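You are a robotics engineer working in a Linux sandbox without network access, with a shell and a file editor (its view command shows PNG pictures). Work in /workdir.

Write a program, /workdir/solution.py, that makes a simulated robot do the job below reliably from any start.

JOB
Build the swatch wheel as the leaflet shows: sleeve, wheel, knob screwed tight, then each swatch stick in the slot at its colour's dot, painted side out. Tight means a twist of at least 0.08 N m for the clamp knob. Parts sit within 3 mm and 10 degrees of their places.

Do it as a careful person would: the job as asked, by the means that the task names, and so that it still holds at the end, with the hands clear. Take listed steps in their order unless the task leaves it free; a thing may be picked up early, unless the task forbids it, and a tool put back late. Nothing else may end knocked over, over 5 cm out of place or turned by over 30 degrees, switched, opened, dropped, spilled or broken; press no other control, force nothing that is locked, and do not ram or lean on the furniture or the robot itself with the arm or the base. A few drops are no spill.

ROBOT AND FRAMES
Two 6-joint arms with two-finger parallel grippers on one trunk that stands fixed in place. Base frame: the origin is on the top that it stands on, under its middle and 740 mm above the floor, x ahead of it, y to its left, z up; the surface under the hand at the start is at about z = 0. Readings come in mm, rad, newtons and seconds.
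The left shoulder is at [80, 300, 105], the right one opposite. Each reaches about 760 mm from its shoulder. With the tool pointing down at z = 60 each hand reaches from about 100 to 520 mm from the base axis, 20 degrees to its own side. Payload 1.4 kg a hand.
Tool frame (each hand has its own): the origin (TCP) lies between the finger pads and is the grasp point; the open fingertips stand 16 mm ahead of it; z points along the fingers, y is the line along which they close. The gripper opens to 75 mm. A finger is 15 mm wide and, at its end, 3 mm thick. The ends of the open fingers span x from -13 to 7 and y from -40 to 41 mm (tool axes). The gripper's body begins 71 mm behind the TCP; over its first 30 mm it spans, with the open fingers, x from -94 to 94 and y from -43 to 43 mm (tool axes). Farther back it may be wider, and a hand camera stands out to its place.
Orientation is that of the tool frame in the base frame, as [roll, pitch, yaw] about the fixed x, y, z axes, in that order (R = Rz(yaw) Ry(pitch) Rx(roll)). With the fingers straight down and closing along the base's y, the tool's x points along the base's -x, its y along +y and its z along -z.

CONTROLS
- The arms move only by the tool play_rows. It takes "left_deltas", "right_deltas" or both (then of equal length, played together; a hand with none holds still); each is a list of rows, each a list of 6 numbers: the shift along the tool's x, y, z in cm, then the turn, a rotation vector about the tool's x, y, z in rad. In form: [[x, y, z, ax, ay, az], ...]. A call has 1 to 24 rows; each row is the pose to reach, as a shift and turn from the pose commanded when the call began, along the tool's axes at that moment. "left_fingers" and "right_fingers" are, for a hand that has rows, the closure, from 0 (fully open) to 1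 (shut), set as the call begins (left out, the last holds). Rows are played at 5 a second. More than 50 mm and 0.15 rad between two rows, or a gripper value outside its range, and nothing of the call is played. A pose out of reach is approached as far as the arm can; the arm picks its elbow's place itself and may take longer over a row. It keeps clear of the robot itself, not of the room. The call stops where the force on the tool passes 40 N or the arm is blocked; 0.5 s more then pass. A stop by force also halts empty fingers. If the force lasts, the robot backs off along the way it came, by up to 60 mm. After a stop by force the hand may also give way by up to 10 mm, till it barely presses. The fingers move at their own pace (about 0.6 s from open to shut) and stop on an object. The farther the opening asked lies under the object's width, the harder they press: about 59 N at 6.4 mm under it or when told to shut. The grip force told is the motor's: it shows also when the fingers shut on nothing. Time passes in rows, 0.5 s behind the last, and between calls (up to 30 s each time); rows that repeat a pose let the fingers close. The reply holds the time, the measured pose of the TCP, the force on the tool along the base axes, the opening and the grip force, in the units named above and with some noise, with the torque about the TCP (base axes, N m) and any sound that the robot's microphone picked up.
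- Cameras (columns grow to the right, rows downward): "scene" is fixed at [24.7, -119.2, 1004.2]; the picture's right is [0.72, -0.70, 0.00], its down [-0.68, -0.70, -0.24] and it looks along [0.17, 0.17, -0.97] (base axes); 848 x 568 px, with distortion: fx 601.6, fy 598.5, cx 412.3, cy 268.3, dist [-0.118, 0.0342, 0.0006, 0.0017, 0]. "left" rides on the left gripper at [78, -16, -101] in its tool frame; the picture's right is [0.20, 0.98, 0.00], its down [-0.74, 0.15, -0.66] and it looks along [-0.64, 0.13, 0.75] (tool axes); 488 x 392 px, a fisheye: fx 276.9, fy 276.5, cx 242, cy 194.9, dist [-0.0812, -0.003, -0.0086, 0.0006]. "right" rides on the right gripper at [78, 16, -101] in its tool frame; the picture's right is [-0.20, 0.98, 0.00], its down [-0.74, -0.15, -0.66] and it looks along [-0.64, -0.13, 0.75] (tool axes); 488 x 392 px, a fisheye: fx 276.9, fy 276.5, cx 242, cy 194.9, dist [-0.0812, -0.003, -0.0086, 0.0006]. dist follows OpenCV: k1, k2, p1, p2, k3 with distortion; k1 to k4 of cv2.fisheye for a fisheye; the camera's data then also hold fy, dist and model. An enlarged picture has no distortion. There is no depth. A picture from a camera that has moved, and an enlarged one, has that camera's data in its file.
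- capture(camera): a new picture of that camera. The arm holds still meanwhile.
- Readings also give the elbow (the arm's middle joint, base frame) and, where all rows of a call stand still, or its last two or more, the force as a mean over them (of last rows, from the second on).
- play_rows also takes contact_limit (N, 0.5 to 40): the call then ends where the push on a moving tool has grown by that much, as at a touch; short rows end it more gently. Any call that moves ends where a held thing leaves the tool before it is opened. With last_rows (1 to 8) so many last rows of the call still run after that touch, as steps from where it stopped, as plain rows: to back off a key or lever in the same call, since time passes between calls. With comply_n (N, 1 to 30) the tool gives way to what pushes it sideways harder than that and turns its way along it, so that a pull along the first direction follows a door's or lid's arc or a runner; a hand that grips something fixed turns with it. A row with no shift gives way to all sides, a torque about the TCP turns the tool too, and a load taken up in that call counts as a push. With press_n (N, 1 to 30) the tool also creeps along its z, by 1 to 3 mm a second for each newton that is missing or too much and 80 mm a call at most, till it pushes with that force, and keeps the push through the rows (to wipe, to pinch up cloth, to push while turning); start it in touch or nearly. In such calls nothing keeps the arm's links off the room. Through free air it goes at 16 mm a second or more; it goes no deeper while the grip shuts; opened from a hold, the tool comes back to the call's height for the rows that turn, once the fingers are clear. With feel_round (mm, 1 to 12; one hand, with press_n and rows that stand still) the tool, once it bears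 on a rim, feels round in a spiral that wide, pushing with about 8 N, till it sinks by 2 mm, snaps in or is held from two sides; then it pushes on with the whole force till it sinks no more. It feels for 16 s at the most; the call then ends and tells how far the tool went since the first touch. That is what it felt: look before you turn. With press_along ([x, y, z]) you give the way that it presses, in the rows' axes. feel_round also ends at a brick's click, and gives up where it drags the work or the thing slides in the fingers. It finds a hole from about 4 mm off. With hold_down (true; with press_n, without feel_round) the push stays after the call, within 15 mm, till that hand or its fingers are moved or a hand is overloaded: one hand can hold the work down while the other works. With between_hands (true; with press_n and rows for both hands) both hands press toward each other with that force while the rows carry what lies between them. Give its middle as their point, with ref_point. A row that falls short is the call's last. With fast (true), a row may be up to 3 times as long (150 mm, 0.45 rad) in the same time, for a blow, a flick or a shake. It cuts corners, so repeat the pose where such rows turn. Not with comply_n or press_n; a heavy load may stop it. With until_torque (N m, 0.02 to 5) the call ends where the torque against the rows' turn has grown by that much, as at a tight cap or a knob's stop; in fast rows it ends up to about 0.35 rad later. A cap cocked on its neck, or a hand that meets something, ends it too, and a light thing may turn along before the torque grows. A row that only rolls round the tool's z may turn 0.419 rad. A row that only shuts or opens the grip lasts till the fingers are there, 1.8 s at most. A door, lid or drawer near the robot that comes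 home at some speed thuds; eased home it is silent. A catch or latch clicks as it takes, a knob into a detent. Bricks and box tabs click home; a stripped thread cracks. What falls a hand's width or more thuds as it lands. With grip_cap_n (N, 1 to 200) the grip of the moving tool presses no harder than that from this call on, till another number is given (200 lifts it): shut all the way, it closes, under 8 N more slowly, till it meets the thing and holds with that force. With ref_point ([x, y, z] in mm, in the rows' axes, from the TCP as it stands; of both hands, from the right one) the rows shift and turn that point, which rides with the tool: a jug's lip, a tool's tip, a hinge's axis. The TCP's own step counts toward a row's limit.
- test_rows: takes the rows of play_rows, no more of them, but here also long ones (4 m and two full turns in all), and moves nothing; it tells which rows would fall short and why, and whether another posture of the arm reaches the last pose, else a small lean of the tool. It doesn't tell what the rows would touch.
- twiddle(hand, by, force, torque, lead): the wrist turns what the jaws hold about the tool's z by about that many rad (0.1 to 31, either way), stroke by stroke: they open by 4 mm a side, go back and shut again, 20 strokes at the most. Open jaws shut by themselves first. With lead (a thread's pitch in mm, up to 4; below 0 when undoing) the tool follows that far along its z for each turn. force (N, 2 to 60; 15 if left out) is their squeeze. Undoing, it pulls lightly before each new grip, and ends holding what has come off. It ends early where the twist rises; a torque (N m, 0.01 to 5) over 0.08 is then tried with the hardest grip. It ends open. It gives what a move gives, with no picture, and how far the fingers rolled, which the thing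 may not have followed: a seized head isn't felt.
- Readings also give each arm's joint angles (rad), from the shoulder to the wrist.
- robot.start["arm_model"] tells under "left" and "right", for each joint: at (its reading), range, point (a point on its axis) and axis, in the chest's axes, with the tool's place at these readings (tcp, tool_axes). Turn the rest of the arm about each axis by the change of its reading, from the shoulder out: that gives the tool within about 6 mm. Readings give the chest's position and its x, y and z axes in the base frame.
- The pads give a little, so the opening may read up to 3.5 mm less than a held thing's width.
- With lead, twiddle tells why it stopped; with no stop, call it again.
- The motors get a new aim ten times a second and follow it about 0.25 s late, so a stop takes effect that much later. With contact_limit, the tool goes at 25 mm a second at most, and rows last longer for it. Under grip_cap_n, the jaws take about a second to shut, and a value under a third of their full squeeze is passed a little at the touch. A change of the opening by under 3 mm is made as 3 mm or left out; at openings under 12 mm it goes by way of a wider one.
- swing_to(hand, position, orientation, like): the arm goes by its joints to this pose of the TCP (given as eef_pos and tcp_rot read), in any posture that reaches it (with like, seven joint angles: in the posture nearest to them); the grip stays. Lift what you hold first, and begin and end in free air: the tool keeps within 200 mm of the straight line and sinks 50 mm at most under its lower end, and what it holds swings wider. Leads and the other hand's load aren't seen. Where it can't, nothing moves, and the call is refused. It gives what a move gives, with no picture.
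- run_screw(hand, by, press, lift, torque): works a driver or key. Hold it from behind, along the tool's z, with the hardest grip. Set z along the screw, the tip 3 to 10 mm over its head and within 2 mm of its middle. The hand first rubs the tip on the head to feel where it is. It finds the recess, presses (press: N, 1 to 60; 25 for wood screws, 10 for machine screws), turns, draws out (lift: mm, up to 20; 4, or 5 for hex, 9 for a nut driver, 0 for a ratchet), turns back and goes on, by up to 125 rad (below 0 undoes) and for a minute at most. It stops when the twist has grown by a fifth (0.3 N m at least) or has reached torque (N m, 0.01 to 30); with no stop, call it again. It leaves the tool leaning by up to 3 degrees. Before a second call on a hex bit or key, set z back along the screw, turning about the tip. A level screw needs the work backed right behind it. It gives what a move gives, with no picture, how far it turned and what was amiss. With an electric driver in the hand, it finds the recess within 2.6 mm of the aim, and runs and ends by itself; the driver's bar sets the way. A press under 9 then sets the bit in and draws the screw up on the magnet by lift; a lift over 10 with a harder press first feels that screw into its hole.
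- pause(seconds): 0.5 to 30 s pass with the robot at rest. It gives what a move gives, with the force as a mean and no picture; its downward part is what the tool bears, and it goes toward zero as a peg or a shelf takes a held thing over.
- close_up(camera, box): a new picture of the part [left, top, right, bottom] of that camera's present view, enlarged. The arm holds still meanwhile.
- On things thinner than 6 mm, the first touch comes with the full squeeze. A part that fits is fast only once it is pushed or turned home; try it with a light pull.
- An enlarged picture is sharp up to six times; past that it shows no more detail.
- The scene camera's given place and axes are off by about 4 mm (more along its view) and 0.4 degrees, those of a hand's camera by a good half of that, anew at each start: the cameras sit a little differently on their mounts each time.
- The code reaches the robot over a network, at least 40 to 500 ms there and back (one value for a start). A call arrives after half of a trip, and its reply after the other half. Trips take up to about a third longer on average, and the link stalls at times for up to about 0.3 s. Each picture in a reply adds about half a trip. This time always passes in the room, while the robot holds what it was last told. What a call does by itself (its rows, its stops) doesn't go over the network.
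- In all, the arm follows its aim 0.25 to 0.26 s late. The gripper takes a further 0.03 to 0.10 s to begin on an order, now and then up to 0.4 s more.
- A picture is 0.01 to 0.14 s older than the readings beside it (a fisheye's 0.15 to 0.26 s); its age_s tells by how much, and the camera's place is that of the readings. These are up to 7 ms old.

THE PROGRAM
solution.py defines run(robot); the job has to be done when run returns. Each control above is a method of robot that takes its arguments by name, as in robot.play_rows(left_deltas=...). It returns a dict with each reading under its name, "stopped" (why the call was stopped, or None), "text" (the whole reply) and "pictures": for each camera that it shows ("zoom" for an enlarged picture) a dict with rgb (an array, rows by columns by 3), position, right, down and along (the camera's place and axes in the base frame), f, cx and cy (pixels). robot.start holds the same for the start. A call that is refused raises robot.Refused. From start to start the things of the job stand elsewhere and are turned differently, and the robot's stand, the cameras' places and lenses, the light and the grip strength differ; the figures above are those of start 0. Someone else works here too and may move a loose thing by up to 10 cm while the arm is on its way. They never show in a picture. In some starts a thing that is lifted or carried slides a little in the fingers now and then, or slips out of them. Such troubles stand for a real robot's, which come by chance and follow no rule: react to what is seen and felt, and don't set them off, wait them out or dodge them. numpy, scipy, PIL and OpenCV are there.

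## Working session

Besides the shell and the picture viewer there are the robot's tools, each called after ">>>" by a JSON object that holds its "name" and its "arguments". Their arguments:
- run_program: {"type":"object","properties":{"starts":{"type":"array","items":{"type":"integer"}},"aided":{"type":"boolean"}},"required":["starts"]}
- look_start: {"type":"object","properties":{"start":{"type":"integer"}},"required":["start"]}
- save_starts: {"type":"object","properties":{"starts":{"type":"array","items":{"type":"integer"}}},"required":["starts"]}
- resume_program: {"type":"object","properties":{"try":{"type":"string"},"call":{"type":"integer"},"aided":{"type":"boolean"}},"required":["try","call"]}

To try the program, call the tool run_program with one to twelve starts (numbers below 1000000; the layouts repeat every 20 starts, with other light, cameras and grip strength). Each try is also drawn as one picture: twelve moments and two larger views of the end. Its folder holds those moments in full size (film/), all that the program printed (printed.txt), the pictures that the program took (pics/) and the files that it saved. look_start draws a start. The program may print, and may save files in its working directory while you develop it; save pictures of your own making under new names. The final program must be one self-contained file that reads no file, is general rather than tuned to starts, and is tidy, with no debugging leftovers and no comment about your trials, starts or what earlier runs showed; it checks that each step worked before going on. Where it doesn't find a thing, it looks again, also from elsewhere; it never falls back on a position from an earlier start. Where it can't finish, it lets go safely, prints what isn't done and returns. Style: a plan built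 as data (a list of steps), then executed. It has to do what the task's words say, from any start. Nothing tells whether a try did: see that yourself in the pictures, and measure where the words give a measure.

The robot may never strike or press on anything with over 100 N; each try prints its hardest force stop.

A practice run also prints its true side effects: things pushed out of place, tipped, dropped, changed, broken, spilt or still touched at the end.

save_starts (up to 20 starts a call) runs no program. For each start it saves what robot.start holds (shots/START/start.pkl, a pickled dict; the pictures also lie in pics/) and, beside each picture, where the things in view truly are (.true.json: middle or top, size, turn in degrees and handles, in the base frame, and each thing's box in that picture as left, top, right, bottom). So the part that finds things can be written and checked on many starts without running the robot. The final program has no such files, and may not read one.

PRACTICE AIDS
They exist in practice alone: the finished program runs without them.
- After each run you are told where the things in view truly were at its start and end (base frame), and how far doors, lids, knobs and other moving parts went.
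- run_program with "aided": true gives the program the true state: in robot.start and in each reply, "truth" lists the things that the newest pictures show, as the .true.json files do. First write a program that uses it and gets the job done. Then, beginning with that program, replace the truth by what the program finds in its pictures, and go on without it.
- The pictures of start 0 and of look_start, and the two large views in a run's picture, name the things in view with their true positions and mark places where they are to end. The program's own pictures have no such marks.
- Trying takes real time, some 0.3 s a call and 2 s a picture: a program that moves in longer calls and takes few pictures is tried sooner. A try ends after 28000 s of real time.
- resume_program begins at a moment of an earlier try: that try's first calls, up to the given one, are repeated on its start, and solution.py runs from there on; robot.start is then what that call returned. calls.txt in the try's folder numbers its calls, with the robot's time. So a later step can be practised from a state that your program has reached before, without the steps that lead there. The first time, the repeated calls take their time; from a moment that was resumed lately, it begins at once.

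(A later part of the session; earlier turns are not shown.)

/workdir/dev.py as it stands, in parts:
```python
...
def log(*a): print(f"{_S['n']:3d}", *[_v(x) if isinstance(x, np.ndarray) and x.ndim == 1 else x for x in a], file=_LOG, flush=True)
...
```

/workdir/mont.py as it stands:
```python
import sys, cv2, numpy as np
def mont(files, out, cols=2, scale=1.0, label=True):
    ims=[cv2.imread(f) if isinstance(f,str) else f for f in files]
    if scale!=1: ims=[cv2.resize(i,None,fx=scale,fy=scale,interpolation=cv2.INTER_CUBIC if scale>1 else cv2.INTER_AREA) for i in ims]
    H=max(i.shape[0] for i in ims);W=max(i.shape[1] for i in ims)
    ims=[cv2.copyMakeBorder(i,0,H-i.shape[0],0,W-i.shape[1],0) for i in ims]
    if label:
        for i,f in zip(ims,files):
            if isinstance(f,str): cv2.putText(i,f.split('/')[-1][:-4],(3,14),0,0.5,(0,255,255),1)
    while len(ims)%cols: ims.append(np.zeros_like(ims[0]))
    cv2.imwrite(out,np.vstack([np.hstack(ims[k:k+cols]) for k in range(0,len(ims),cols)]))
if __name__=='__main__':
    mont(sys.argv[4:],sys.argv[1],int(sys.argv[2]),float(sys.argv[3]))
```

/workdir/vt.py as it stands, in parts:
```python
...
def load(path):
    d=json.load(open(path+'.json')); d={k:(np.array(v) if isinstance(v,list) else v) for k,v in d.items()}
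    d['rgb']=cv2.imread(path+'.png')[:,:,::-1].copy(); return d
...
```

```bash
cd /workdir && python3 mont.py view/a.png 2 0.8 runs/013_start9/v005.jpg runs/013_start9/v007.jpg runs/013_start9/v010.jpg runs/013_start9/v015.jpg && sed -n 1,42p runs/013_start9/log.txt | cut -c1-130; python3 -c "
import json
d=json.load(open('shots/9/pics/000_scene.true.json'))
for t in (d if isinstance(d,list) else d.get('things',d)): print(t['name'],t['centre'],t['yaw'],end='; ')
"; tail -22 runs/013_start9/log.txt | grep errors
```

```text
  1 r swing 0 [395.0 -295.5 121.3 179.6 -1.7 179.8] w 75.0 F [0.2 1.4 0.0] 
  2 r play_ 9 [275.0 -296.7 234.8 179.3 24.8 179.8] w 75.0 F [1.3 -0.1 2.5] 
  3 l swing 0 [395.2 295.3 105.3 -179.6 -1.0 180.0] w 75.0 F [0.5 -0.5 0.3] 
  4 l play_ 10 [253.0 227.8 189.4 -179.5 17.5 165.0] w 75.0 F [1.8 0.4 1.4] 
  5 l PIC 
  5    ok finger n53 s1.00 x2 [1.7 -2.1 0.7 0.0 0.1 0.1]
  5    ok finger n53 s1.00 x0 [-0.6 -0.2 0.5 -0.0 0.0 0.1]
  5       search board 124620 score 0.33 [366.0 28.0 8.0 0.0 0.0 0.0] 1.9s
  5    ok board n133 s0.74 x2 [-5.9 -3.2 -0.3 -0.5 -1.2 -0.3]
  5       search wheel 109548 score 0.44 [381.0 229.0 8.0 0.0 0.0 20.0] 3.5s
  5       search wheel 120 score 0.28 [380.0 230.5 8.1 -0.0 -0.0 20.1] 0.0s
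  5    FAIL wheel n326 s0.90 x47 [-10.5 3.5 12.0 -0.5 -1.3 -0.1]
  6 l play_ 7 [252.7 165.9 197.5 179.5 10.1 121.2] w 75.0 F [-0.4 0.1 -0.9] 
  7 l PIC 
  7    FAIL rack n60 s0.33 x7 [7.4 1.4 2.2 -0.3 -0.6 0.5]
  7    FAIL rack n60 s0.29 x6 [8.0 2.6 1.7 0.0 -0.8 1.0]
  7    FAIL rack n35 s0.38 x0 [-1.0 0.8 1.2 0.1 -0.0 0.2]
  7    ok board n133 s0.73 x9 [-8.9 -5.4 -1.3 -1.3 -0.2 -0.6]
  7    ok finger n53 s1.00 x0 [-0.0 -0.1 -0.2 0.0 -0.0 -0.1]
  7    ok finger n53 s1.00 x0 [0.0 0.0 -0.0 0.0 -0.0 -0.0]
  7       search foot 98280 score 0.33 [300.0 22.0 8.0 0.0 0.0 0.0] 0.8s
  7       search foot 120 score 0.28 [296.8 23.1 8.0 0.0 -0.0 1.5] 0.0s
  7    ok foot n166 s0.79 x22 [-0.6 2.9 5.9 -0.3 -1.2 -1.5]
  8 l play_ 9 [271.7 295.0 236.9 -179.3 25.1 178.8] w 75.0 F [2.4 -1.0 1.5] 
  9 r play_ 11 [294.5 42.2 191.3 -179.5 18.3 -106.1] w 75.0 F [-3.3 -4.0 -3.1] 
 10 r PIC 
 10    ok foot n129 s0.97 x2 [-4.5 3.5 -1.0 -0.8 0.3 -2.9]
 10    ok rack n138 s0.46 x5 [3.8 1.5 -1.4 0.2 0.0 0.5]
 10    FAIL board n95 s0.33 x2 [0.9 0.3 -0.6 -0.0 -0.0 -0.2]
 10    ok finger n53 s1.00 x2 [1.1 -2.4 -0.5 0.0 -0.0 0.1]
 10    ok finger n53 s1.00 x4 [1.6 1.7 -2.8 -0.1 -0.0 0.1]
 10       search wheel 101340 score 0.28 [374.0 236.0 8.0 0.0 0.0 20.0] 1.8s
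 10       search wheel 120 score 0.23 [370.7 235.4 8.1 0.0 -0.0 19.0] 0.0s
 10    ok wheel n341 s0.92 x7 [-2.7 -3.0 3.6 0.3 -0.3 -0.0]
 11 r play_ 9 [317.2 -174.5 147.7 179.8 9.5 -163.8] w 75.0 F [2.5 1.1 2.1] 
 12 r PIC 
 12    ok foot n161 s0.88 x7 [3.7 -2.9 -5.8 -0.5 0.1 0.3]
 12    ok wheel n170 s0.90 x6 [0.9 -1.8 2.0 0.2 -0.3 -0.4]
 12    FAIL rack n27 s0.04 x0 [-0.2 0.8 -0.1 0.0 0.0 0.0]
 12    ok board n85 s0.72 x25 [-2.9 2.0 -3.2 0.3 0.5 0.1]
 12    ok finger n53 s1.00 x1 [0.2 -0.2 -0.2 -0.0 -0.0 0.0]
 12    ok finger n53 s1.00 x1 [0.1 0.4 -0.3 -0.0 0.0 0.1]
spacer sleeve [367.0, -176.0, 33.0] 177.0; slotted wheel [365.0, 235.0, 25.0] -70.0; orange swatch stick [227.0, -160.0, 45.0] -90.0; yellow swatch stick [227.0, 288.0, 45.0] -90.0; green swatch stick [227.0, -228.0, 45.0] -90.0; blue swatch stick [227.0, -92.0, 45.0] -90.0; purple swatch stick [227.0, -262.0, 45.0] -90.0; pink swatch stick [227.0, 322.0, 45.0] -90.0; brown swatch stick [227.0, -194.0, 45.0] -90.0; black swatch stick [227.0, 254.0, 45.0] -90.0; white swatch stick [227.0, -126.0, 45.0] -90.0; clamp knob [321.0, -226.0, 17.0] 82.0; green parts board [330.0, 30.0, 10.0] -90.0; swatch wheel foot [295.0, 30.0, 63.0] -90.0; swatch wheel leaflet [591.0, -30.0, 133.0] -93.0; 685 left errors [0.1 -0.2 -1.2 4.8 0.5 -1.0] mount [1.9 1.9 -1.2 -0.1 0.0 -0.1] base [12.7 -2.7 -6.6 0.3 -0.0 0.2]
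685 right errors [-0.1 0.5 -1.2 0.8 -2.1 -2.8] mount [1.0 -0.6 3.3 0.0 -0.0 -0.2] base [-0.7 -5.9 -2.2 -0.5 -1.1 -0.1]
```

View /workdir/view/a.png

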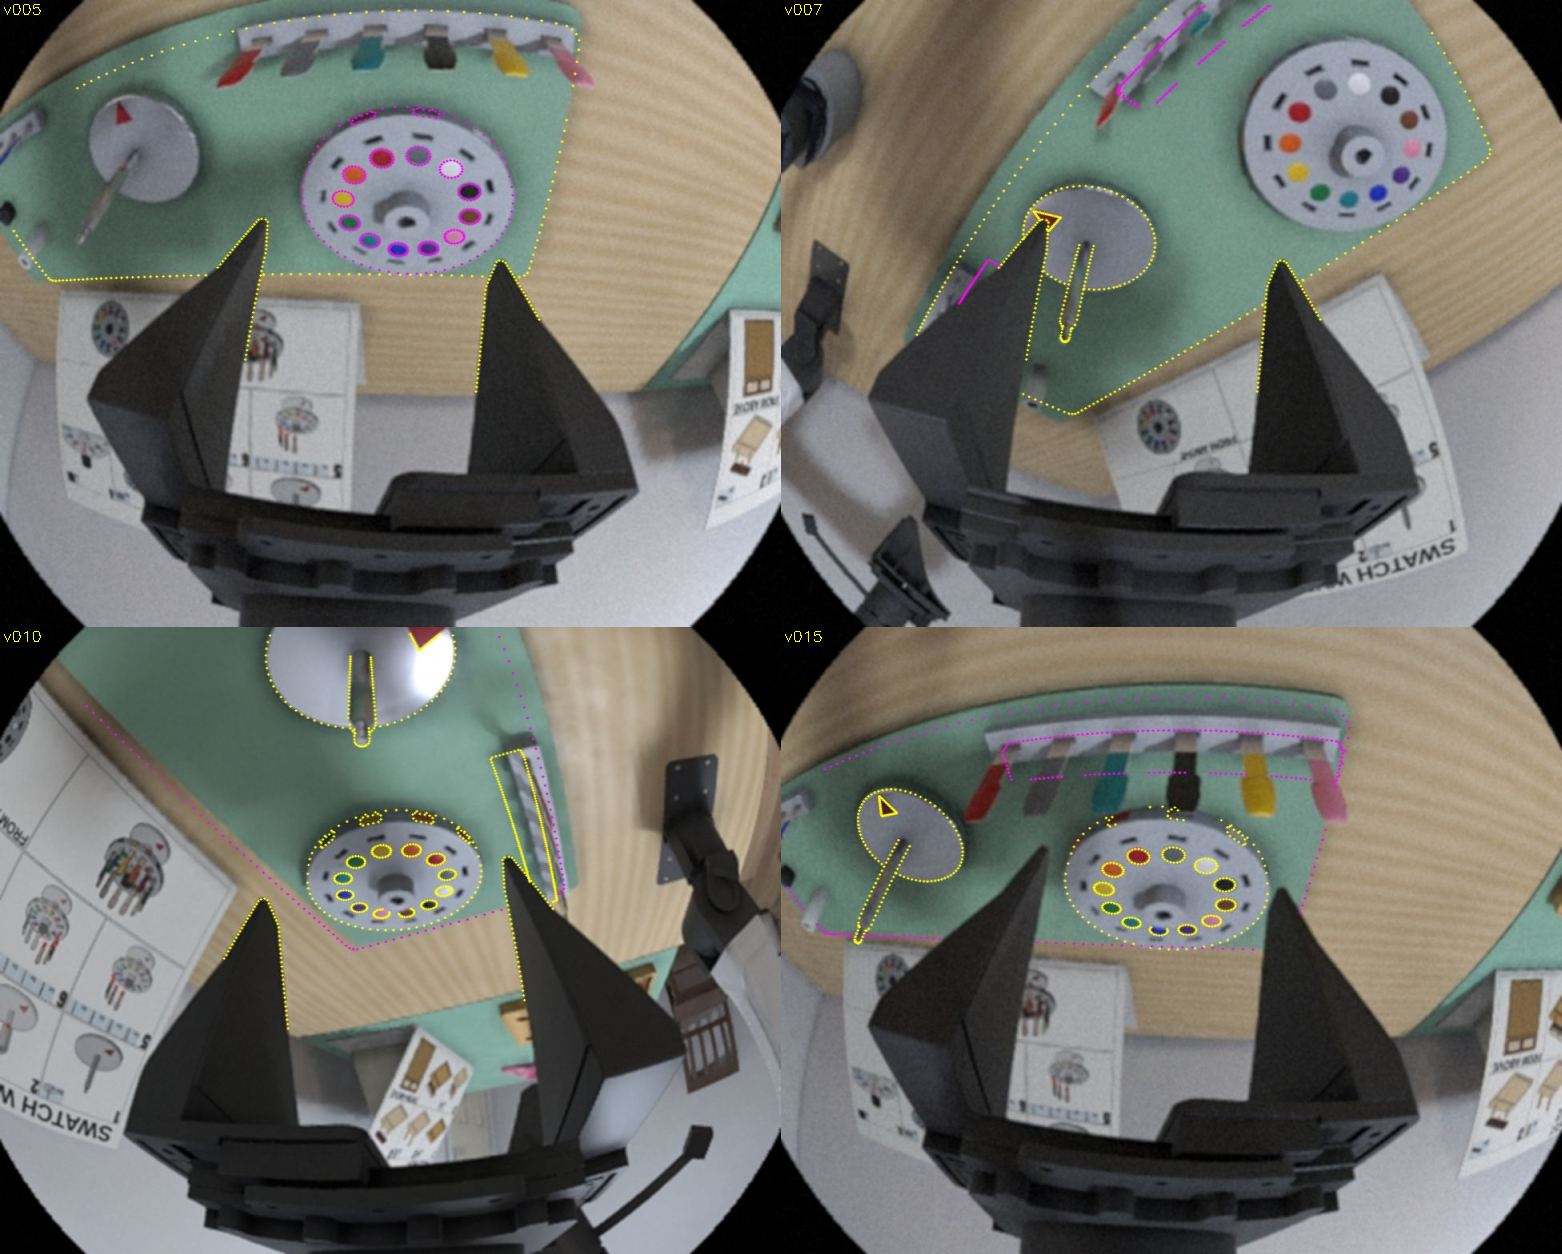

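```bash
cd /workdir && awk '/===== sleeve/{f=1} f' runs/013_start6/log.txt | cut -c1-130 | awk '$1>=19 && $1<=36 || $1>=72 && $1<=104' | grep -v 'ok rack\|ok wheel' | head -120;  grep errors runs/013_start6/log.txt
```

```text
 19 r play_ 11 [384.6 -155.1 85.1 -179.4 34.9 -120.0] w 50.0 F [0.2 0.6 0.9] 
 20 r PIC [114, 0, 341, 226]
 20    ok sleeve n56 s1.00 x3 [1.1 1.9 -0.7 0.2 -0.2 9.6]
 21 r play_ 8 [385.2 -156.0 49.4 -179.7 34.8 -120.0] w 50.0 F [-0.1 0.9 1.6] 
 22 r play_ 2 [383.7 -155.1 48.7 179.8 34.9 -120.1] w 50.0 F [0.6 -0.2 -0.4] 
 23 r PIC [105, 25, 360, 280]
 23    ok sleeve n56 s0.76 x0 [0.2 0.2 0.4 -0.1 -0.0 -2.3]
 24 r play_ 4 [384.2 -155.1 48.0 179.9 35.0 -120.1] w 20.7 F [0.3 -0.9 -0.2] 
 25 r play_ 4 [382.9 -155.3 68.7 179.8 34.9 -120.1] w 20.7 F [-0.8 -0.2 -1.6] 
 25 PLAN seat foot [294.1 28.9 21.7 -0.0 0.0 0.1] q [56.0 9.0 100.0 37.0 5.0 11.0] 0.0s
 26 r play_ 8 [291.9 24.1 178.6 179.5 35.1 -134.9] w 20.7 F [2.8 1.6 1.7] 
 27 l play_ 12 [251.1 177.7 225.3 -179.2 49.2 106.6] w 75.1 F [0.0 0.0 2.5] 
 28 r PIC [98, 0, 331, 232]
 28    ok foot n121 s0.89 x5 [0.9 0.9 -1.3 -0.2 0.2 -0.0]
 28    ok sleeve n46 s0.83 x1 [-0.6 -1.4 0.2 -2.2 1.3 -0.0]
 29 l PIC [166, 0, 343, 176]
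 29    ok foot n181 s0.80 x5 [0.4 1.8 -0.3 0.5 -0.1 0.6]
 29    ok sleeve n40 s0.93 x6 [-0.1 -3.6 0.5 0.3 -0.1 0.2]
 29 hover [-1.3 -4.6 118.3 -1.7 1.4 -0.1]
 30 r play_ 4 [289.9 26.5 161.3 179.8 37.7 -134.4] w 20.7 F [2.0 3.3 1.4] 
 31 r play_ 2 [291.1 27.9 161.7 179.8 38.1 -134.5] w 20.7 F [-1.0 -1.0 -0.6] 
 32 r play_ 2 [291.5 26.7 160.5 -179.9 38.0 -134.4] w 20.7 F [0.3 -1.4 0.1] 
 33 r PIC [95, 0, 329, 233]
 33    ok foot n116 s0.88 x7 [1.5 -0.1 -0.4 -0.2 0.2 -0.4]
 33    ok sleeve n47 s0.83 x2 [0.8 1.0 -0.8 -0.2 0.1 0.1]
 34 l PIC [174, 0, 336, 161]
 34    ok foot n175 s0.78 x7 [0.5 -0.1 -0.5 0.2 0.0 0.5]
 34    ok sleeve n40 s1.00 x2 [1.5 -2.3 -0.9 0.3 -0.2 0.1]
 34 aimed [0.1 -0.2 100.0 0.4 -0.7 0.1]
 35 r play_ 4 [292.2 27.4 149.9 -179.2 36.4 -134.0] w 20.7 F [-1.1 -1.2 -1.5] 
 35 nodded [0.4 0.1 89.6 -1.0 -0.2 0.1]
 36 r play_ 4 [293.5 28.0 142.7 179.9 37.7 -134.8] w 20.7 F [-0.5 1.7 3.1] 
 36 down 74.0 [1.5 2.0 82.5 0.5 -0.2 -0.2]
 72 r play_ 3 [289.6 25.5 159.7 179.7 38.5 -134.9] w 20.7 F [0.9 2.3 1.9] 
 73 r PIC [94, 0, 327, 232]
 73    ok foot n117 s0.91 x3 [-0.0 0.3 -0.3 -0.2 0.2 -0.2]
 73    ok sleeve n45 s0.81 x0 [0.4 0.5 -0.4 -0.8 0.6 -0.0]
 74 l PIC [61, 0, 245, 184]
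 74    ok foot n182 s0.71 x4 [-1.2 1.0 0.6 0.1 0.2 0.2]
 74    FAIL sleeve n37 s0.15 x1 [-1.2 -0.6 0.7 -0.8 0.4 0.1]
 74    FAIL sleeve n35 s0.13 x2 [5.5 10.6 -1.0 7.8 -4.3 -0.2]
 75 r play_ 2 [288.8 23.7 160.8 -179.7 39.9 -133.8] w 20.7 F [1.0 2.3 1.5] 
 75 aimed [-0.4 -0.3 100.2 0.5 -0.5 0.5]
 76 r play_ 4 [289.3 24.3 154.1 -179.5 39.2 -133.6] w 20.7 F [-0.3 0.3 2.0] 
 76 nodded [-0.2 -0.1 93.4 -0.2 -0.3 0.5]
 77 r play_ 5 [290.2 24.1 135.5 -179.8 39.5 -134.2] w 20.7 F [1.6 1.9 1.8] 
 77 down 74.0 [0.8 0.3 74.8 0.2 -0.2 0.2]
 78 r play_ 8 [290.4 24.3 117.9 179.9 40.5 -134.6] w 20.7 F [-2.3 -2.0 8.6] 
 78 down 46.0 [1.2 1.1 57.4 1.1 -0.5 -0.0]
 79 r PIC [99, 0, 331, 232]
 79    ok foot n130 s0.85 x4 [-0.3 -0.5 -1.0 -0.5 0.5 -0.2]
 79    ok sleeve n46 s0.65 x3 [-0.6 -0.9 1.3 2.6 -3.2 1.7]
 80 l PIC [83, 0, 224, 141]
 80    ok foot n107 s0.75 x6 [-0.1 0.6 0.2 0.0 0.1 0.3]
 80    ok sleeve n32 s0.42 x1 [-0.7 0.1 0.7 -0.2 0.3 -0.0]
 80 seated [0.8 0.9 59.9 3.8 -3.5 -0.1]
 80 BLOCKED
 81 r play_ 9 [292.1 23.2 160.9 178.5 35.7 -135.5] w 20.7 F [-1.8 -1.0 -2.2] 
 82 r play_ 2 [292.4 26.1 162.1 177.9 36.3 -135.5] w 20.7 F [-0.7 -0.3 -0.4] 
 83 r PIC [91, 0, 325, 234]
 83    ok foot n129 s0.90 x2 [0.4 0.2 -0.1 -0.2 0.1 -0.1]
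 83    ok sleeve n47 s0.81 x7 [1.1 1.5 -1.4 0.0 0.9 -0.3]
 84 l PIC [58, 0, 247, 189]
 84    ok foot n183 s0.75 x4 [0.1 0.4 0.0 0.1 0.2 0.0]
 84    FAIL sleeve n33 s0.29 x0 [-0.1 0.2 -0.1 -0.1 0.0 0.1]
 84    FAIL sleeve n33 s0.11 x2 [-5.5 -9.2 -4.6 -7.5 4.5 -0.0]
 85 r play_ 2 [292.1 25.0 158.7 178.4 35.7 -134.8] w 20.7 F [-1.1 -0.9 -1.6] 
 86 r play_ 2 [292.3 25.3 159.4 178.3 35.8 -134.9] w 20.7 F [-1.5 -1.6 -1.6] 
 86 aimed [-0.1 -0.4 99.5 0.2 0.8 0.5]
 87 r play_ 4 [293.0 26.3 150.8 178.6 34.5 -134.8] w 20.7 F [-1.1 -1.1 -0.7] 
 87 nodded [0.2 -0.1 90.9 -1.0 1.3 0.5]
 88 r play_ 5 [292.6 26.5 139.3 179.4 36.3 -134.9] w 20.7 F [-1.3 0.1 3.3] 
 88 down 74.0 [0.7 0.9 79.4 0.2 -0.3 -0.1]
 89 r play_ 9 [292.3 25.8 109.0 179.4 36.2 -134.8] w 20.7 F [-1.0 -0.9 0.0] 
 89 down 46.0 [0.7 0.2 49.1 0.1 -0.2 -0.1]
 90 r play_ 13 [292.2 25.8 61.4 179.4 36.3 -134.8] w 20.7 F [0.2 -1.1 4.0] 
 90 down -2 [0.6 0.4 1.5 0.2 -0.2 0.0]
 91 r PIC [69, 0, 378, 309]
 91    ok foot n140 s0.80 x4 [-0.9 0.2 -0.7 -0.3 0.6 -0.2]
 91    ok sleeve n37 s0.44 x6 [-3.6 -5.2 3.5 -14.1 7.4 0.8]
 92 l PIC [82, 0, 223, 141]
 92    ok foot n84 s0.81 x20 [1.3 -0.1 -0.6 0.1 0.6 -0.0]
 92    FAIL sleeve n37 s0.22 x4 [-1.1 1.7 -0.1 -1.4 0.5 0.2]
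 92    FAIL sleeve n38 s0.28 x3 [-0.4 -0.5 -0.4 -9.6 5.5 0.2]
 92 seated [-3.1 -4.0 5.2 -13.9 7.3 -0.1]
 92 BLOCKED
 93 r play_ 20 [286.7 19.3 146.1 178.5 50.0 -135.2] w 20.7 F [0.2 0.5 -1.1] 
 94 r play_ 3 [288.6 20.7 150.7 178.4 51.2 -135.4] w 20.7 F [-0.1 0.6 -1.0] 
 95 r play_ 2 [288.6 20.8 154.2 178.2 51.8 -135.5] w 20.7 F [0.6 1.5 0.2] 
 96 r play_ 2 [288.6 20.9 154.2 178.2 51.9 -135.5] w 20.7 F [0.7 0.9 0.5] 
 97 r PIC [82, 0, 321, 239]
 97    ok foot n97 s0.90 x2 [0.2 0.3 1.0 -0.1 -0.0 -0.0]
 97    ok sleeve n44 s0.52 x8 [-6.2 -4.7 -6.2 -4.8 9.9 -3.6]
 98 l PIC [65, 0, 242, 176]
 98    ok foot n174 s0.77 x9 [-0.1 -0.2 -0.2 0.3 0.3 0.3]
 98    FAIL sleeve n36 s0.20 x3 [0.2 0.3 0.1 2.2 -1.4 0.2]
 98    FAIL sleeve n40 s0.11 x21 [15.9 24.9 -11.1 28.2 -16.1 2.5]
 99 r play_ 4 [284.1 18.6 153.0 -170.7 59.2 -126.2] w 20.7 F [-1.9 0.5 1.5] 
100 r play_ 2 [284.9 18.4 153.4 -170.2 59.3 -125.9] w 20.7 F [-4.7 -3.3 0.4] 
101 r play_ 2 [284.7 18.5 153.4 -168.9 59.1 -124.0] w 20.7 F [-3.6 -2.2 0.0] 
102 r play_ 2 [284.5 18.9 153.6 -170.0 59.4 -125.6] w 20.7 F [-3.3 -2.5 0.2] 
103 r play_ 2 [285.5 18.9 154.5 -169.8 59.6 -125.6] w 20.7 F [-3.0 -0.4 -1.0] 
104 r play_ 2 [294.0 28.8 171.1 -167.7 64.5 -123.8] w 20.7 F [-0.5 -1.0 -0.6] 
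104 aimed [4.7 7.8 109.8 3.3 -2.3 -0.0]
794 left errors [0.0 0.2 0.3 1.3 0.2 2.3] mount [-1.0 1.1 0.6 0.2 -0.0 -0.3] base [7.9 -1.4 -3.5 -0.8 -1.1 0.0]
794 right errors [0.3 0.6 -1.0 0.5 1.3 -0.9] mount [3.2 0.7 2.6 -0.2 0.3 0.0] base [1.1 0.6 -3.5 0.2 -1.2 0.5]
```

```bash
cd /workdir && python3 mont.py view/a.png 4 0.33 runs/013_start6/v0{28,29,33,34,73,74,79,80,91,92,97,98}.jpg
```

```text
(no output)
```

View /workdir/view/a.png

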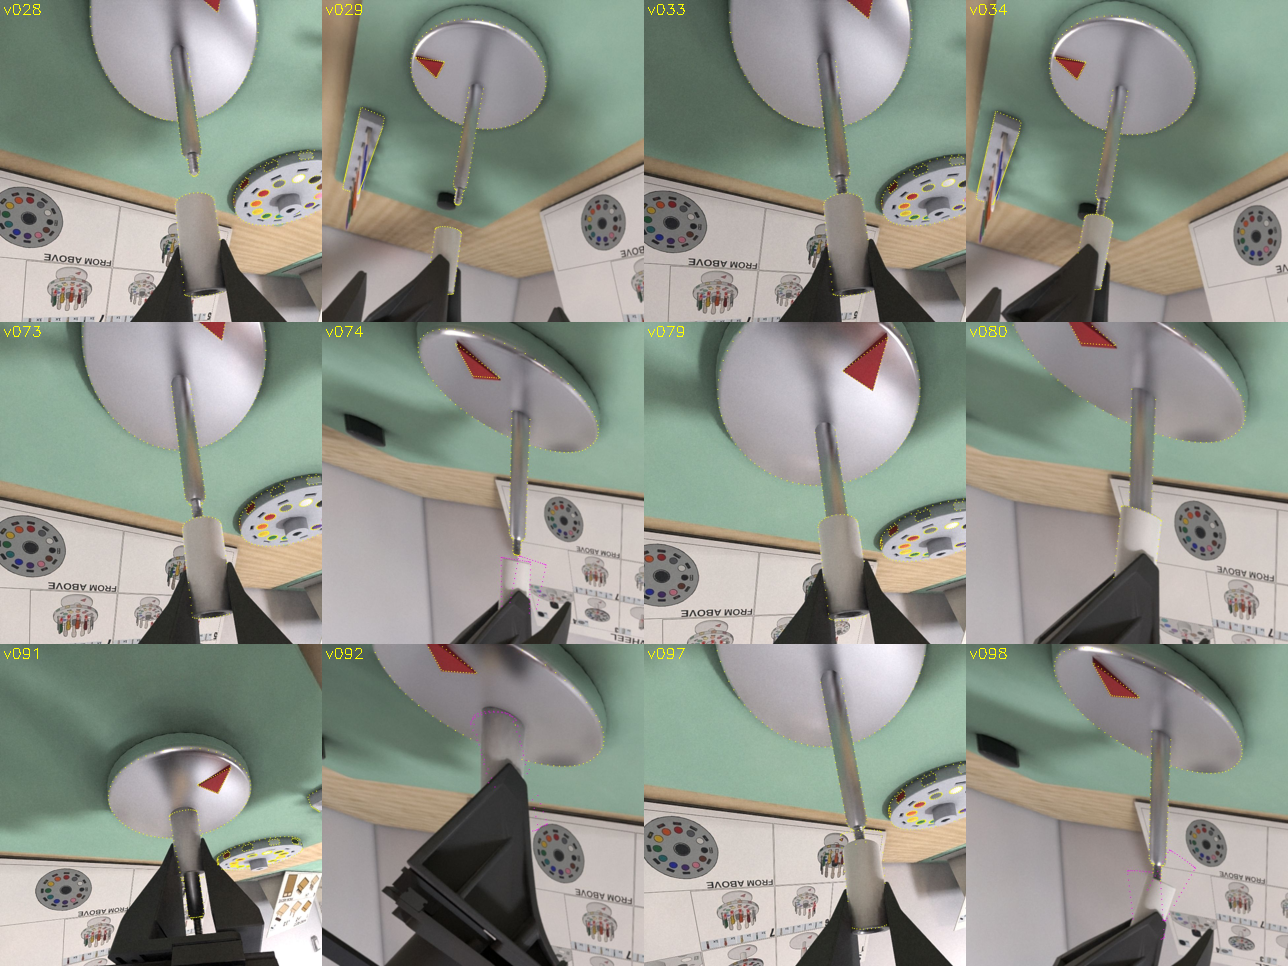

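```bash
cd /workdir && cat > st1.py <<'E'
import re,sys,collections,numpy as np
P='red orange yellow green teal blue purple pink brown black white grey'.split()
D=collections.defaultdict(list)
for f in sys.argv[1:]:
    for l in open(f+'/log.txt'):
        m=re.match(r'\s*(\d+)\s+(ok|FAIL) (\w+) n(\d+) s([\d.]+) x(\d+)',l)
        if m: D['stick' if m[3] in P else m[3]].append((int(m[4]),float(m[5]),int(m[6])))
for k,v in D.items():
    v=np.array(v); print(f'{k:7s}',len(v),'share',np.histogram(v[:,1],np.r_[0:1.01:.1])[0],'chi',np.histogram(v[:,2],[0,3,6,10,15,20,30,40,1e9])[0])
E
python3 st1.py runs/013_start{0,1,3,7}; grep -hE 'FAIL|ok .* s0\.[0-5]' runs/013_start{0,1,3,7}/log.txt | cut -c1-70 | head -60
```

```text
finger  32 share [ 0  0  0  0  0  0  0  0  0 32] chi [30  1  1  0  0  0  0  0]
board   24 share [ 0  0  0  0  0  0  0  0  1 23] chi [16  3  2  1  1  1  0  0]
wheel   345 share [  0   0   0   1   0   2   4  17  77 244] chi [139  85  41  32  25  13   4   6]
rack    297 share [  0   2   1   0   0   3  14  21  95 161] chi [179  64  29  12   9   3   0   1]
foot    260 share [ 0  0  0  0  0  2 17 68 83 90] chi [145  66  36   8   3   1   0   1]
sleeve  52 share [ 0  2  1  4  4  3  3  6 22  7] chi [33 10  5  1  3  0  0  0]
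knob    86 share [ 0  0  0  0  0  0  6 15 39 26] chi [67 17  0  1  0  0  1  0]
stick   203 share [ 0  1  3  4  6  5 26 53 69 36] chi [117  52  19  10   3   2   0   0]
 41    FAIL sleeve n37 s0.36 x16 [-0.3 -1.8 1.9 -0.8 0.6 0.0]
 41    FAIL sleeve n37 s0.17 x11 [-1.1 -1.5 -16.7 -0.5 1.1 -1.0]
 44    FAIL sleeve n44 s0.36 x1 [0.9 -0.2 0.7 -0.9 -0.8 -0.1]
118    ok foot n12 s0.58 x4 [0.6 2.1 0.2 0.1 0.1 -0.0]
265    FAIL wheel n313 s0.90 x66 [0.1 -0.0 0.2 -0.1 1.4 0.5]
271    FAIL blue n111 s0.30 x3 [0.6 0.2 -0.2 -0.2 2.1 -1.4]
273    FAIL blue n106 s0.37 x15 [1.2 -0.6 0.4 0.7 0.5 6.7]
324    ok teal n112 s0.48 x3 [-0.3 -0.1 0.5 -1.6 2.6 1.4]
326    FAIL teal n111 s0.34 x7 [0.5 -0.1 0.3 -0.3 0.9 0.1]
358    FAIL wheel n252 s0.94 x53 [0.9 0.0 -0.2 0.0 0.2 -1.7]
358    FAIL rack n36 s0.94 x43 [4.9 1.8 -0.2 0.2 -0.2 1.2]
362    FAIL rack n147 s0.14 x2 [0.4 0.5 -0.4 0.1 0.0 0.2]
 29    ok sleeve n36 s0.53 x9 [-1.4 0.5 1.9 0.4 -1.9 0.2]
200    ok rack n49 s0.59 x1 [-0.1 0.1 0.4 -0.1 0.0 -0.0]
213    ok purple n104 s0.56 x8 [1.3 0.4 -0.7 -0.2 -2.7 -2.4]
223    ok purple n87 s0.56 x2 [-0.5 -0.4 0.8 -1.0 0.4 0.1]
234    FAIL wheel n311 s0.92 x87 [0.4 -0.3 0.3 -0.0 1.3 1.2]
237    ok purple n91 s0.44 x22 [4.0 2.4 -0.6 -1.8 3.6 2.9]
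240    FAIL blue n106 s0.39 x3 [0.2 0.1 -0.2 -2.0 2.1 -1.5]
243    FAIL blue n112 s0.27 x6 [1.0 -0.0 0.5 2.2 2.5 0.1]
290    FAIL wheel n314 s0.91 x62 [0.4 -0.5 0.1 0.4 1.2 0.7]
296    ok teal n112 s0.46 x2 [-0.3 0.2 -0.3 0.5 2.8 0.2]
298    ok teal n111 s0.58 x10 [-1.0 -0.2 -0.2 -0.0 -0.3 0.3]
312    FAIL wheel n263 s0.85 x53 [0.2 0.3 0.0 1.2 0.5 0.4]
340    FAIL teal n88 s0.18 x1 [-0.2 -1.0 1.0 -0.3 0.1 0.2]
 10    ok rack n64 s0.55 x2 [-0.2 -0.9 0.4 0.2 -0.0 -0.3]
 15    FAIL wheel n325 s0.32 x5 [0.1 0.4 2.1 0.1 0.3 -0.1]
 28    ok sleeve n35 s0.40 x9 [-2.5 -0.0 0.4 -0.2 -0.4 0.5]
 31    ok sleeve n35 s0.49 x1 [0.4 0.1 -0.3 -0.1 -0.3 0.0]
 57    ok wheel n325 s0.56 x16 [0.6 -2.1 1.0 -0.7 0.2 0.2]
171    FAIL wheel n304 s0.91 x43 [-0.2 0.4 0.7 -0.0 1.2 -0.1]
171    FAIL rack n122 s0.25 x11 [-1.5 0.6 -1.1 -0.0 0.3 -0.2]
171    ok foot n45 s0.58 x4 [0.2 0.8 0.2 -0.0 -0.2 0.0]
174    FAIL rack n125 s0.19 x1 [0.1 0.1 -0.4 -0.1 0.0 0.1]
174    ok purple n78 s0.49 x24 [3.6 3.1 1.1 -2.7 4.4 2.1]
177    ok blue n113 s0.42 x3 [-0.0 -0.1 -0.1 0.2 3.3 -0.9]
179    FAIL blue n111 s0.32 x13 [-0.1 -0.2 0.4 -0.6 -1.5 -2.8]
226    ok teal n101 s0.56 x5 [-0.3 -0.1 0.5 -1.5 3.5 2.1]
230    ok teal n111 s0.43 x6 [-0.8 -0.5 -0.3 0.5 -0.0 0.0]
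261    FAIL teal n88 s0.23 x8 [-0.6 2.4 1.3 0.1 -0.0 -1.2]
 31    FAIL sleeve n39 s0.29 x5 [-1.8 -0.3 1.1 0.4 -0.9 -0.1]
 31    FAIL sleeve n39 s0.19 x16 [-0.9 0.2 -19.7 0.9 -1.7 0.1]
 35    ok sleeve n38 s0.42 x4 [-1.7 -0.5 1.5 0.2 -0.0 0.1]
 46    FAIL sleeve n39 s0.33 x0 [-0.2 0.1 0.2 0.0 -0.1 -0.0]
 46    FAIL sleeve n38 s0.36 x15 [-11.6 -7.1 -12.1 0.7 -2.3 0.5]
 55    ok sleeve n39 s0.59 x4 [-1.0 -0.7 0.9 0.5 -1.6 0.4]
 58    ok sleeve n39 s0.41 x0 [-0.1 -0.1 0.2 0.0 -0.1 0.1]
 69    ok sleeve n36 s0.57 x4 [-1.1 -1.0 0.8 -0.4 0.7 -0.2]
```

```bash
cd /workdir && python3 mont.py view/a.png 3 0.5 runs/013_start0/v{271,273,324}.jpg runs/013_start1/v{237,240,340}.jpg
```

```text
(no output)
```

View /workdir/view/a.png

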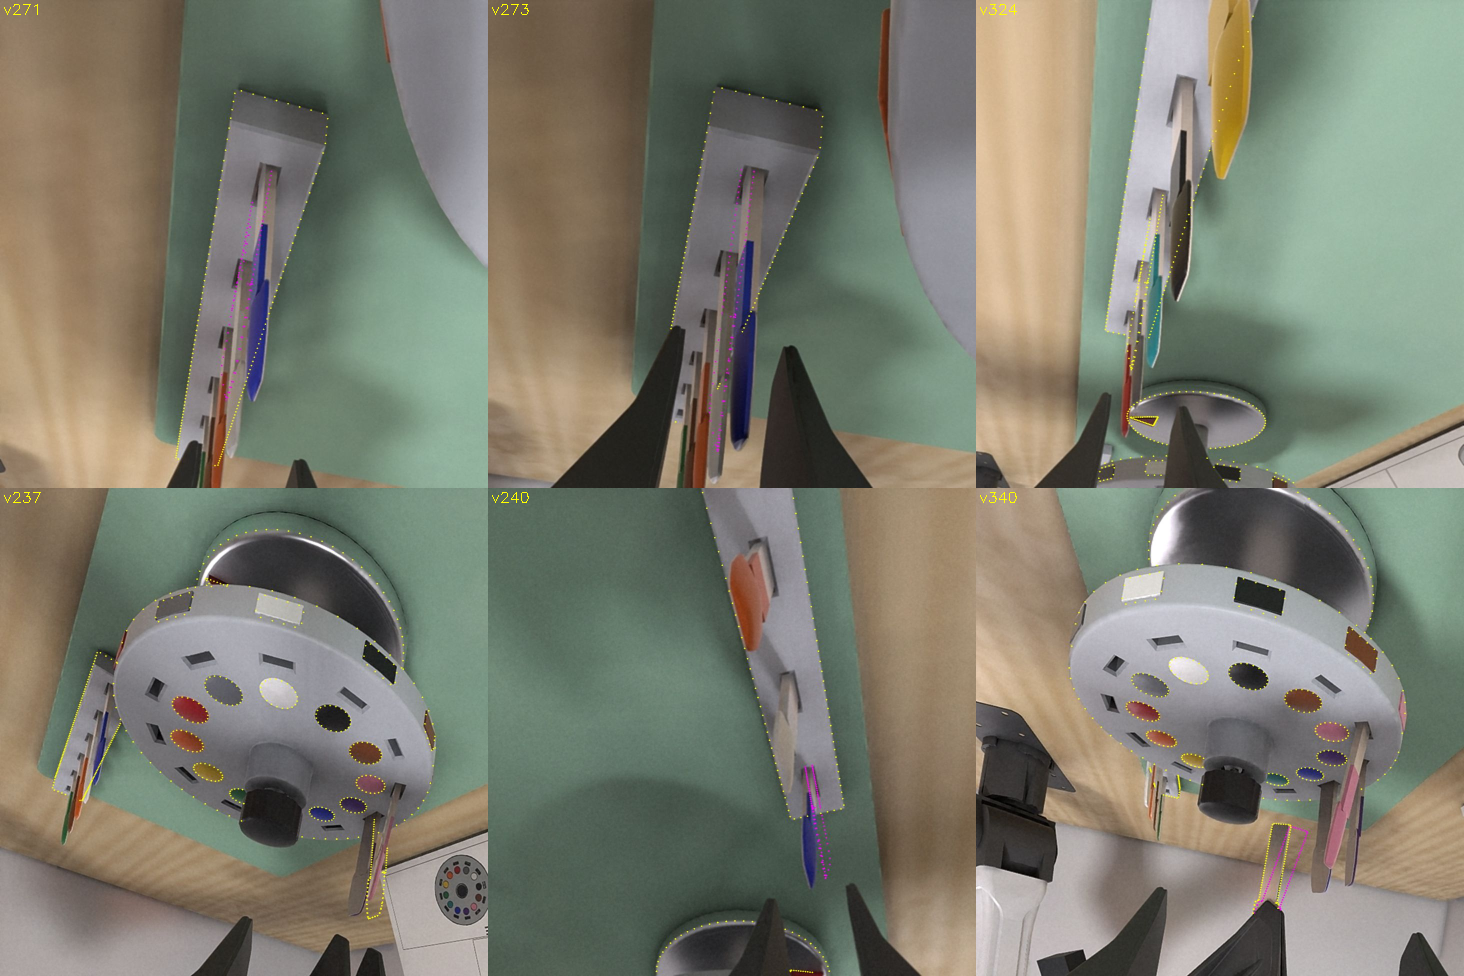

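```bash
cd /workdir && for s in 2 4; do echo "## $s"; n=$(grep -n -m1 'steps farther' runs/013_start$s/log.txt | cut -d: -f1); head -$((n+1)) runs/013_start$s/log.txt | grep -v '^ *[0-9]*    \|PIC' | tail -22 | cut -c1-250; done; cat > tmp/q2.py <<'E'
import pickle,numpy as np
np.set_printoptions(precision=1,suppress=True,linewidth=200)
for s in (2,4):
    M=pickle.load(open(f'/workdir/runs/013_start{s}/moves.pkl','rb'))
    for n,side,mode,held,cmd,mot,ang,st in M[-7:]:
        print(s,n,side,mode,np.degrees(cmd[-1]),np.degrees(mot),'bias',st[:,0]*1e3)
E
python3 tmp/q2.py
```

```text
## 2
166 l play_ 4 [295.3 29.4 133.8 179.7 -3.3 16.1] w 27.0 F [-1.3 3.2 1.2]  stops so far: 1
166 nodded [-1.1 0.7 5.5 0.5 0.5 0.3]
168 seated [-1.4 0.4 5.9 0.1 1.4 0.2]
168 BLOCKED
169 l play_ 2 [294.8 29.9 141.7 178.7 -4.2 15.9] w 27.0 F [-0.4 -1.2 -1.1]  stops so far: 1
170 l play_ 2 [295.4 29.1 139.5 178.5 -4.2 16.2] w 27.0 F [0.7 1.0 -0.3]  stops so far: 1
173 l play_ 2 [295.3 28.7 139.6 178.6 -4.4 15.5] w 27.0 F [0.7 -2.1 0.7]  stops so far: 1
173 aimed [-0.5 -0.1 11.3 -0.1 -0.1 -0.3]
174 l play_ 4 [295.2 29.1 132.7 179.4 -4.1 15.4] w 27.0 F [0.7 -0.3 0.3]  stops so far: 1
174 nodded [-1.0 0.4 4.4 0.5 0.6 -0.4]
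175 l play_ 2 [295.4 29.7 130.7 178.3 -4.6 15.7] w 27.0 F [2.3 -3.2 1.4]  stops so far: 1
175 down -2 [-0.6 0.8 2.4 -0.2 -0.4 -0.2]
177 seated [-0.6 0.5 2.5 -0.3 0.5 -0.1]
178 l twidd 0 [296.0 28.8 130.5 178.5 -4.7 15.7] w 27.4 F [0.7 -2.7 0.2] the wrist has no room to roll stops so far: 1 stopped: the wrist has no room to roll
178 clock: 233.4 | stops so far: 1 | fingers rolled: 0.0 | strokes: 0 | stopped: the wrist has no room to roll
179 l play_ 4 [295.9 29.0 128.9 178.5 -4.7 15.7] w 56.2 F [1.7 -2.6 0.6]  stops so far: 1
180 l play_ 6 [295.5 30.5 167.1 177.6 -4.9 15.9] w 56.2 F [-0.8 2.9 -3.0]  stops so far: 1
181 released [0.0 1.9 5.0 -0.4 -0.5 0.0]
181 ===== pink
181 PLAN grip pink left open 22 q [5.0 -24.0 120.0 82.0 -17.0 -83.0] tilt 16 0.0s
182 REFUSED play_rows was refused: row 1 steps farther than a row can; nothing moved
182 SETBACK play_rows was refused: row 1 steps farther than a row can; nothing moved
## 4
168 r play_ 2 [294.2 29.2 142.8 179.5 -1.0 -0.6] w 27.0 F [-1.6 -1.1 -0.8]  right hand out of reach, approached as far as the arm can: row 2 (row 2: the arm would meet the other arm; short by 3.0 mm and 0.017 rad)
169 r play_ 2 [294.1 29.9 142.5 179.4 -1.0 0.5] w 27.0 F [0.0 -0.1 -0.1] 
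170 r play_ 2 [294.1 29.9 142.5 179.4 -1.0 0.5] w 27.0 F [-0.8 0.4 0.5] 
171 r play_ 2 [294.1 29.9 142.5 179.4 -1.0 0.5] w 27.0 F [-0.9 -0.9 -0.4] 
172 r play_ 2 [294.1 29.9 142.5 179.4 -1.0 0.5] w 27.0 F [-0.4 -0.5 0.9] 
172 aimed [-0.5 0.2 13.5 -1.0 0.5 0.8]
173 r play_ 4 [294.1 29.9 142.6 179.5 -1.0 0.5] w 27.0 F [-1.7 -0.7 0.4]  right hand out of reach, approached as far as the arm can: row 1 (row 1: joint 6 at its end (1 is at the shoulder); short by 3.0 mm and 0.035 rad)
173 nodded [-0.5 0.3 13.6 -1.0 0.5 0.8]
175 seated [0.0 1.7 13.7 -0.9 0.2 1.0]
175 BLOCKED
176 r play_ 2 [293.1 29.7 150.0 180.0 -0.8 -0.1] w 27.0 F [-2.2 -2.0 -1.6] 
176 SETBACK the knob does not go in
177 l play_ 6 [335.5 160.8 226.5 178.9 49.9 120.2] w 74.7 F [-0.8 0.3 -1.6] 
178 r play_ 6 [303.9 56.9 205.1 -171.7 -4.4 0.3] w 27.0 F [0.8 2.3 2.4] 
178 PLAN seat foot [294.2 30.1 110.3 -0.3 0.2 0.1] q [49.0 24.0 60.0 93.0 -0.0 112.0] 0.0s
179 l play_ 10 [275.8 297.3 232.2 -179.4 25.2 179.0] w 74.7 F [-1.4 -0.9 -4.0] 
180 r play_ 24 [236.4 -25.3 207.7 172.8 4.1 -169.3] w 27.0 F [-1.7 -1.9 -1.3] 
181 r play_ 10 [240.5 -20.8 205.3 172.6 3.0 -177.1] w 27.0 F [-1.3 -1.0 -1.1]  right hand out of reach, approached as far as the arm can: row 2 (row 2: joint 4 at its end (1 is at the shoulder); short by 7.0 mm and 0.122 rad)
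182 l play_ 11 [366.9 138.1 195.3 -179.9 41.3 106.2] w 74.7 F [0.8 0.9 0.3] 
184 hover [32.5 -65.6 75.9 7.1 2.8 63.6]
185 REFUSED play_rows was refused: row 1 steps farther than a row can; nothing moved
185 SETBACK play_rows was refused: row 1 steps farther than a row can; nothing moved
2 173 left free [-58.3  11.7  74.4  89.1  -5.6 108.4] [-58.3  12.8  73.9  89.8  -4.8 108.1] bias [ -1.8 -18.9   8.7 -13.3  -5.8  -1.5]
2 174 left touch [-58.3  14.   74.4  89.1  -5.  107.8] [-58.3  13.4  74.6  89.4  -4.7 108.2] bias [ -1.8 -18.9   8.7 -13.3  -6.8  -2.3]
2 175 left touch [-58.1  11.3  77.5  86.   -5.  106.9] [-58.2  12.2  76.7  87.3  -4.9 107.6] bias [ -1.8 -18.9   8.7 -13.3  -6.8  -2.3]
2 179 left None [-58.2  12.2  76.7  87.1  -4.9 107.6] [-58.2  12.2  77.1  86.8  -4.8 107.5] bias [ -1.8 -18.9   8.7 -13.3  -6.8  -2.3]
2 180 left free [-57.9  12.4  67.7  95.1  -5.1 108.2] [-58.   11.9  68.7  94.6  -4.9 107.7] bias [ -1.8 -18.9   8.7 -13.3  -6.8  -2.3]
2 183 left touch [-57.8  13.9  56.3 101.2  -5.1 108.2] [-57.8  13.3  56.3 101.4  -5.2 107.8] bias [ -1.8 -18.9   8.7 -13.3  -6.8  -2.3]
2 196 left None [ -0.8 -21.   82.5  91.9  -1.7   0.6] [ -1.4 -20.5  81.9  92.3  -2.1   0.7] bias [ -1.8 -18.9   8.7 -13.3  -6.8  -2.3]
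4 178 right touch [  60.6   35.1   42.2  101.3    0.1 -112.4] [  60.9   25.2   42.   101.8   -0.1 -116.8] bias [  1.2 131.2   4.1  -6.4 -20.2  85.1]
4 179 left None [  0.5 -19.3  80.9  93.4   1.4  -2.2] [  0.6 -19.2  82.   92.7   2.2  -1.7] bias [-3.2 -5.9 -4.9  1.  -4.5 -0.9]
4 180 right None [ 52.5  23.5  56.3 101.2  -1.2  50.9] [ 51.1  14.5  54.6 101.6  -2.8  43.2] bias [  1.2 131.2   4.1  -6.4 -20.2  85.1]
4 181 right None [ 49.1  32.8  53.7  98.4  -1.2 117.1] [ 50.7  15.   54.9 101.5  -2.8  50.3] bias [  1.2 131.2   4.1  -6.4 -20.2  85.1]
4 182 left None [-16.4   1.1  78.3  75.   36.1  47.6] [-16.2   0.7  78.5  75.7  35.6  47. ] bias [-3.2 -5.9 -4.9  1.  -4.5 -0.9]
4 186 left touch [-16.3   3.3  65.7  85.8  35.3  46.8] [-16.1   2.9  66.2  85.6  35.5  47. ] bias [-3.2 -5.9 -4.9  1.  -4.5 -0.9]
4 187 left None [  0.6 -19.2  80.9  93.5   1.4  -2.1] [  0.5 -19.1  80.8  92.8   2.3  -1.4] bias [-3.2 -5.9 -4.9  1.  -4.5 -0.9]
```

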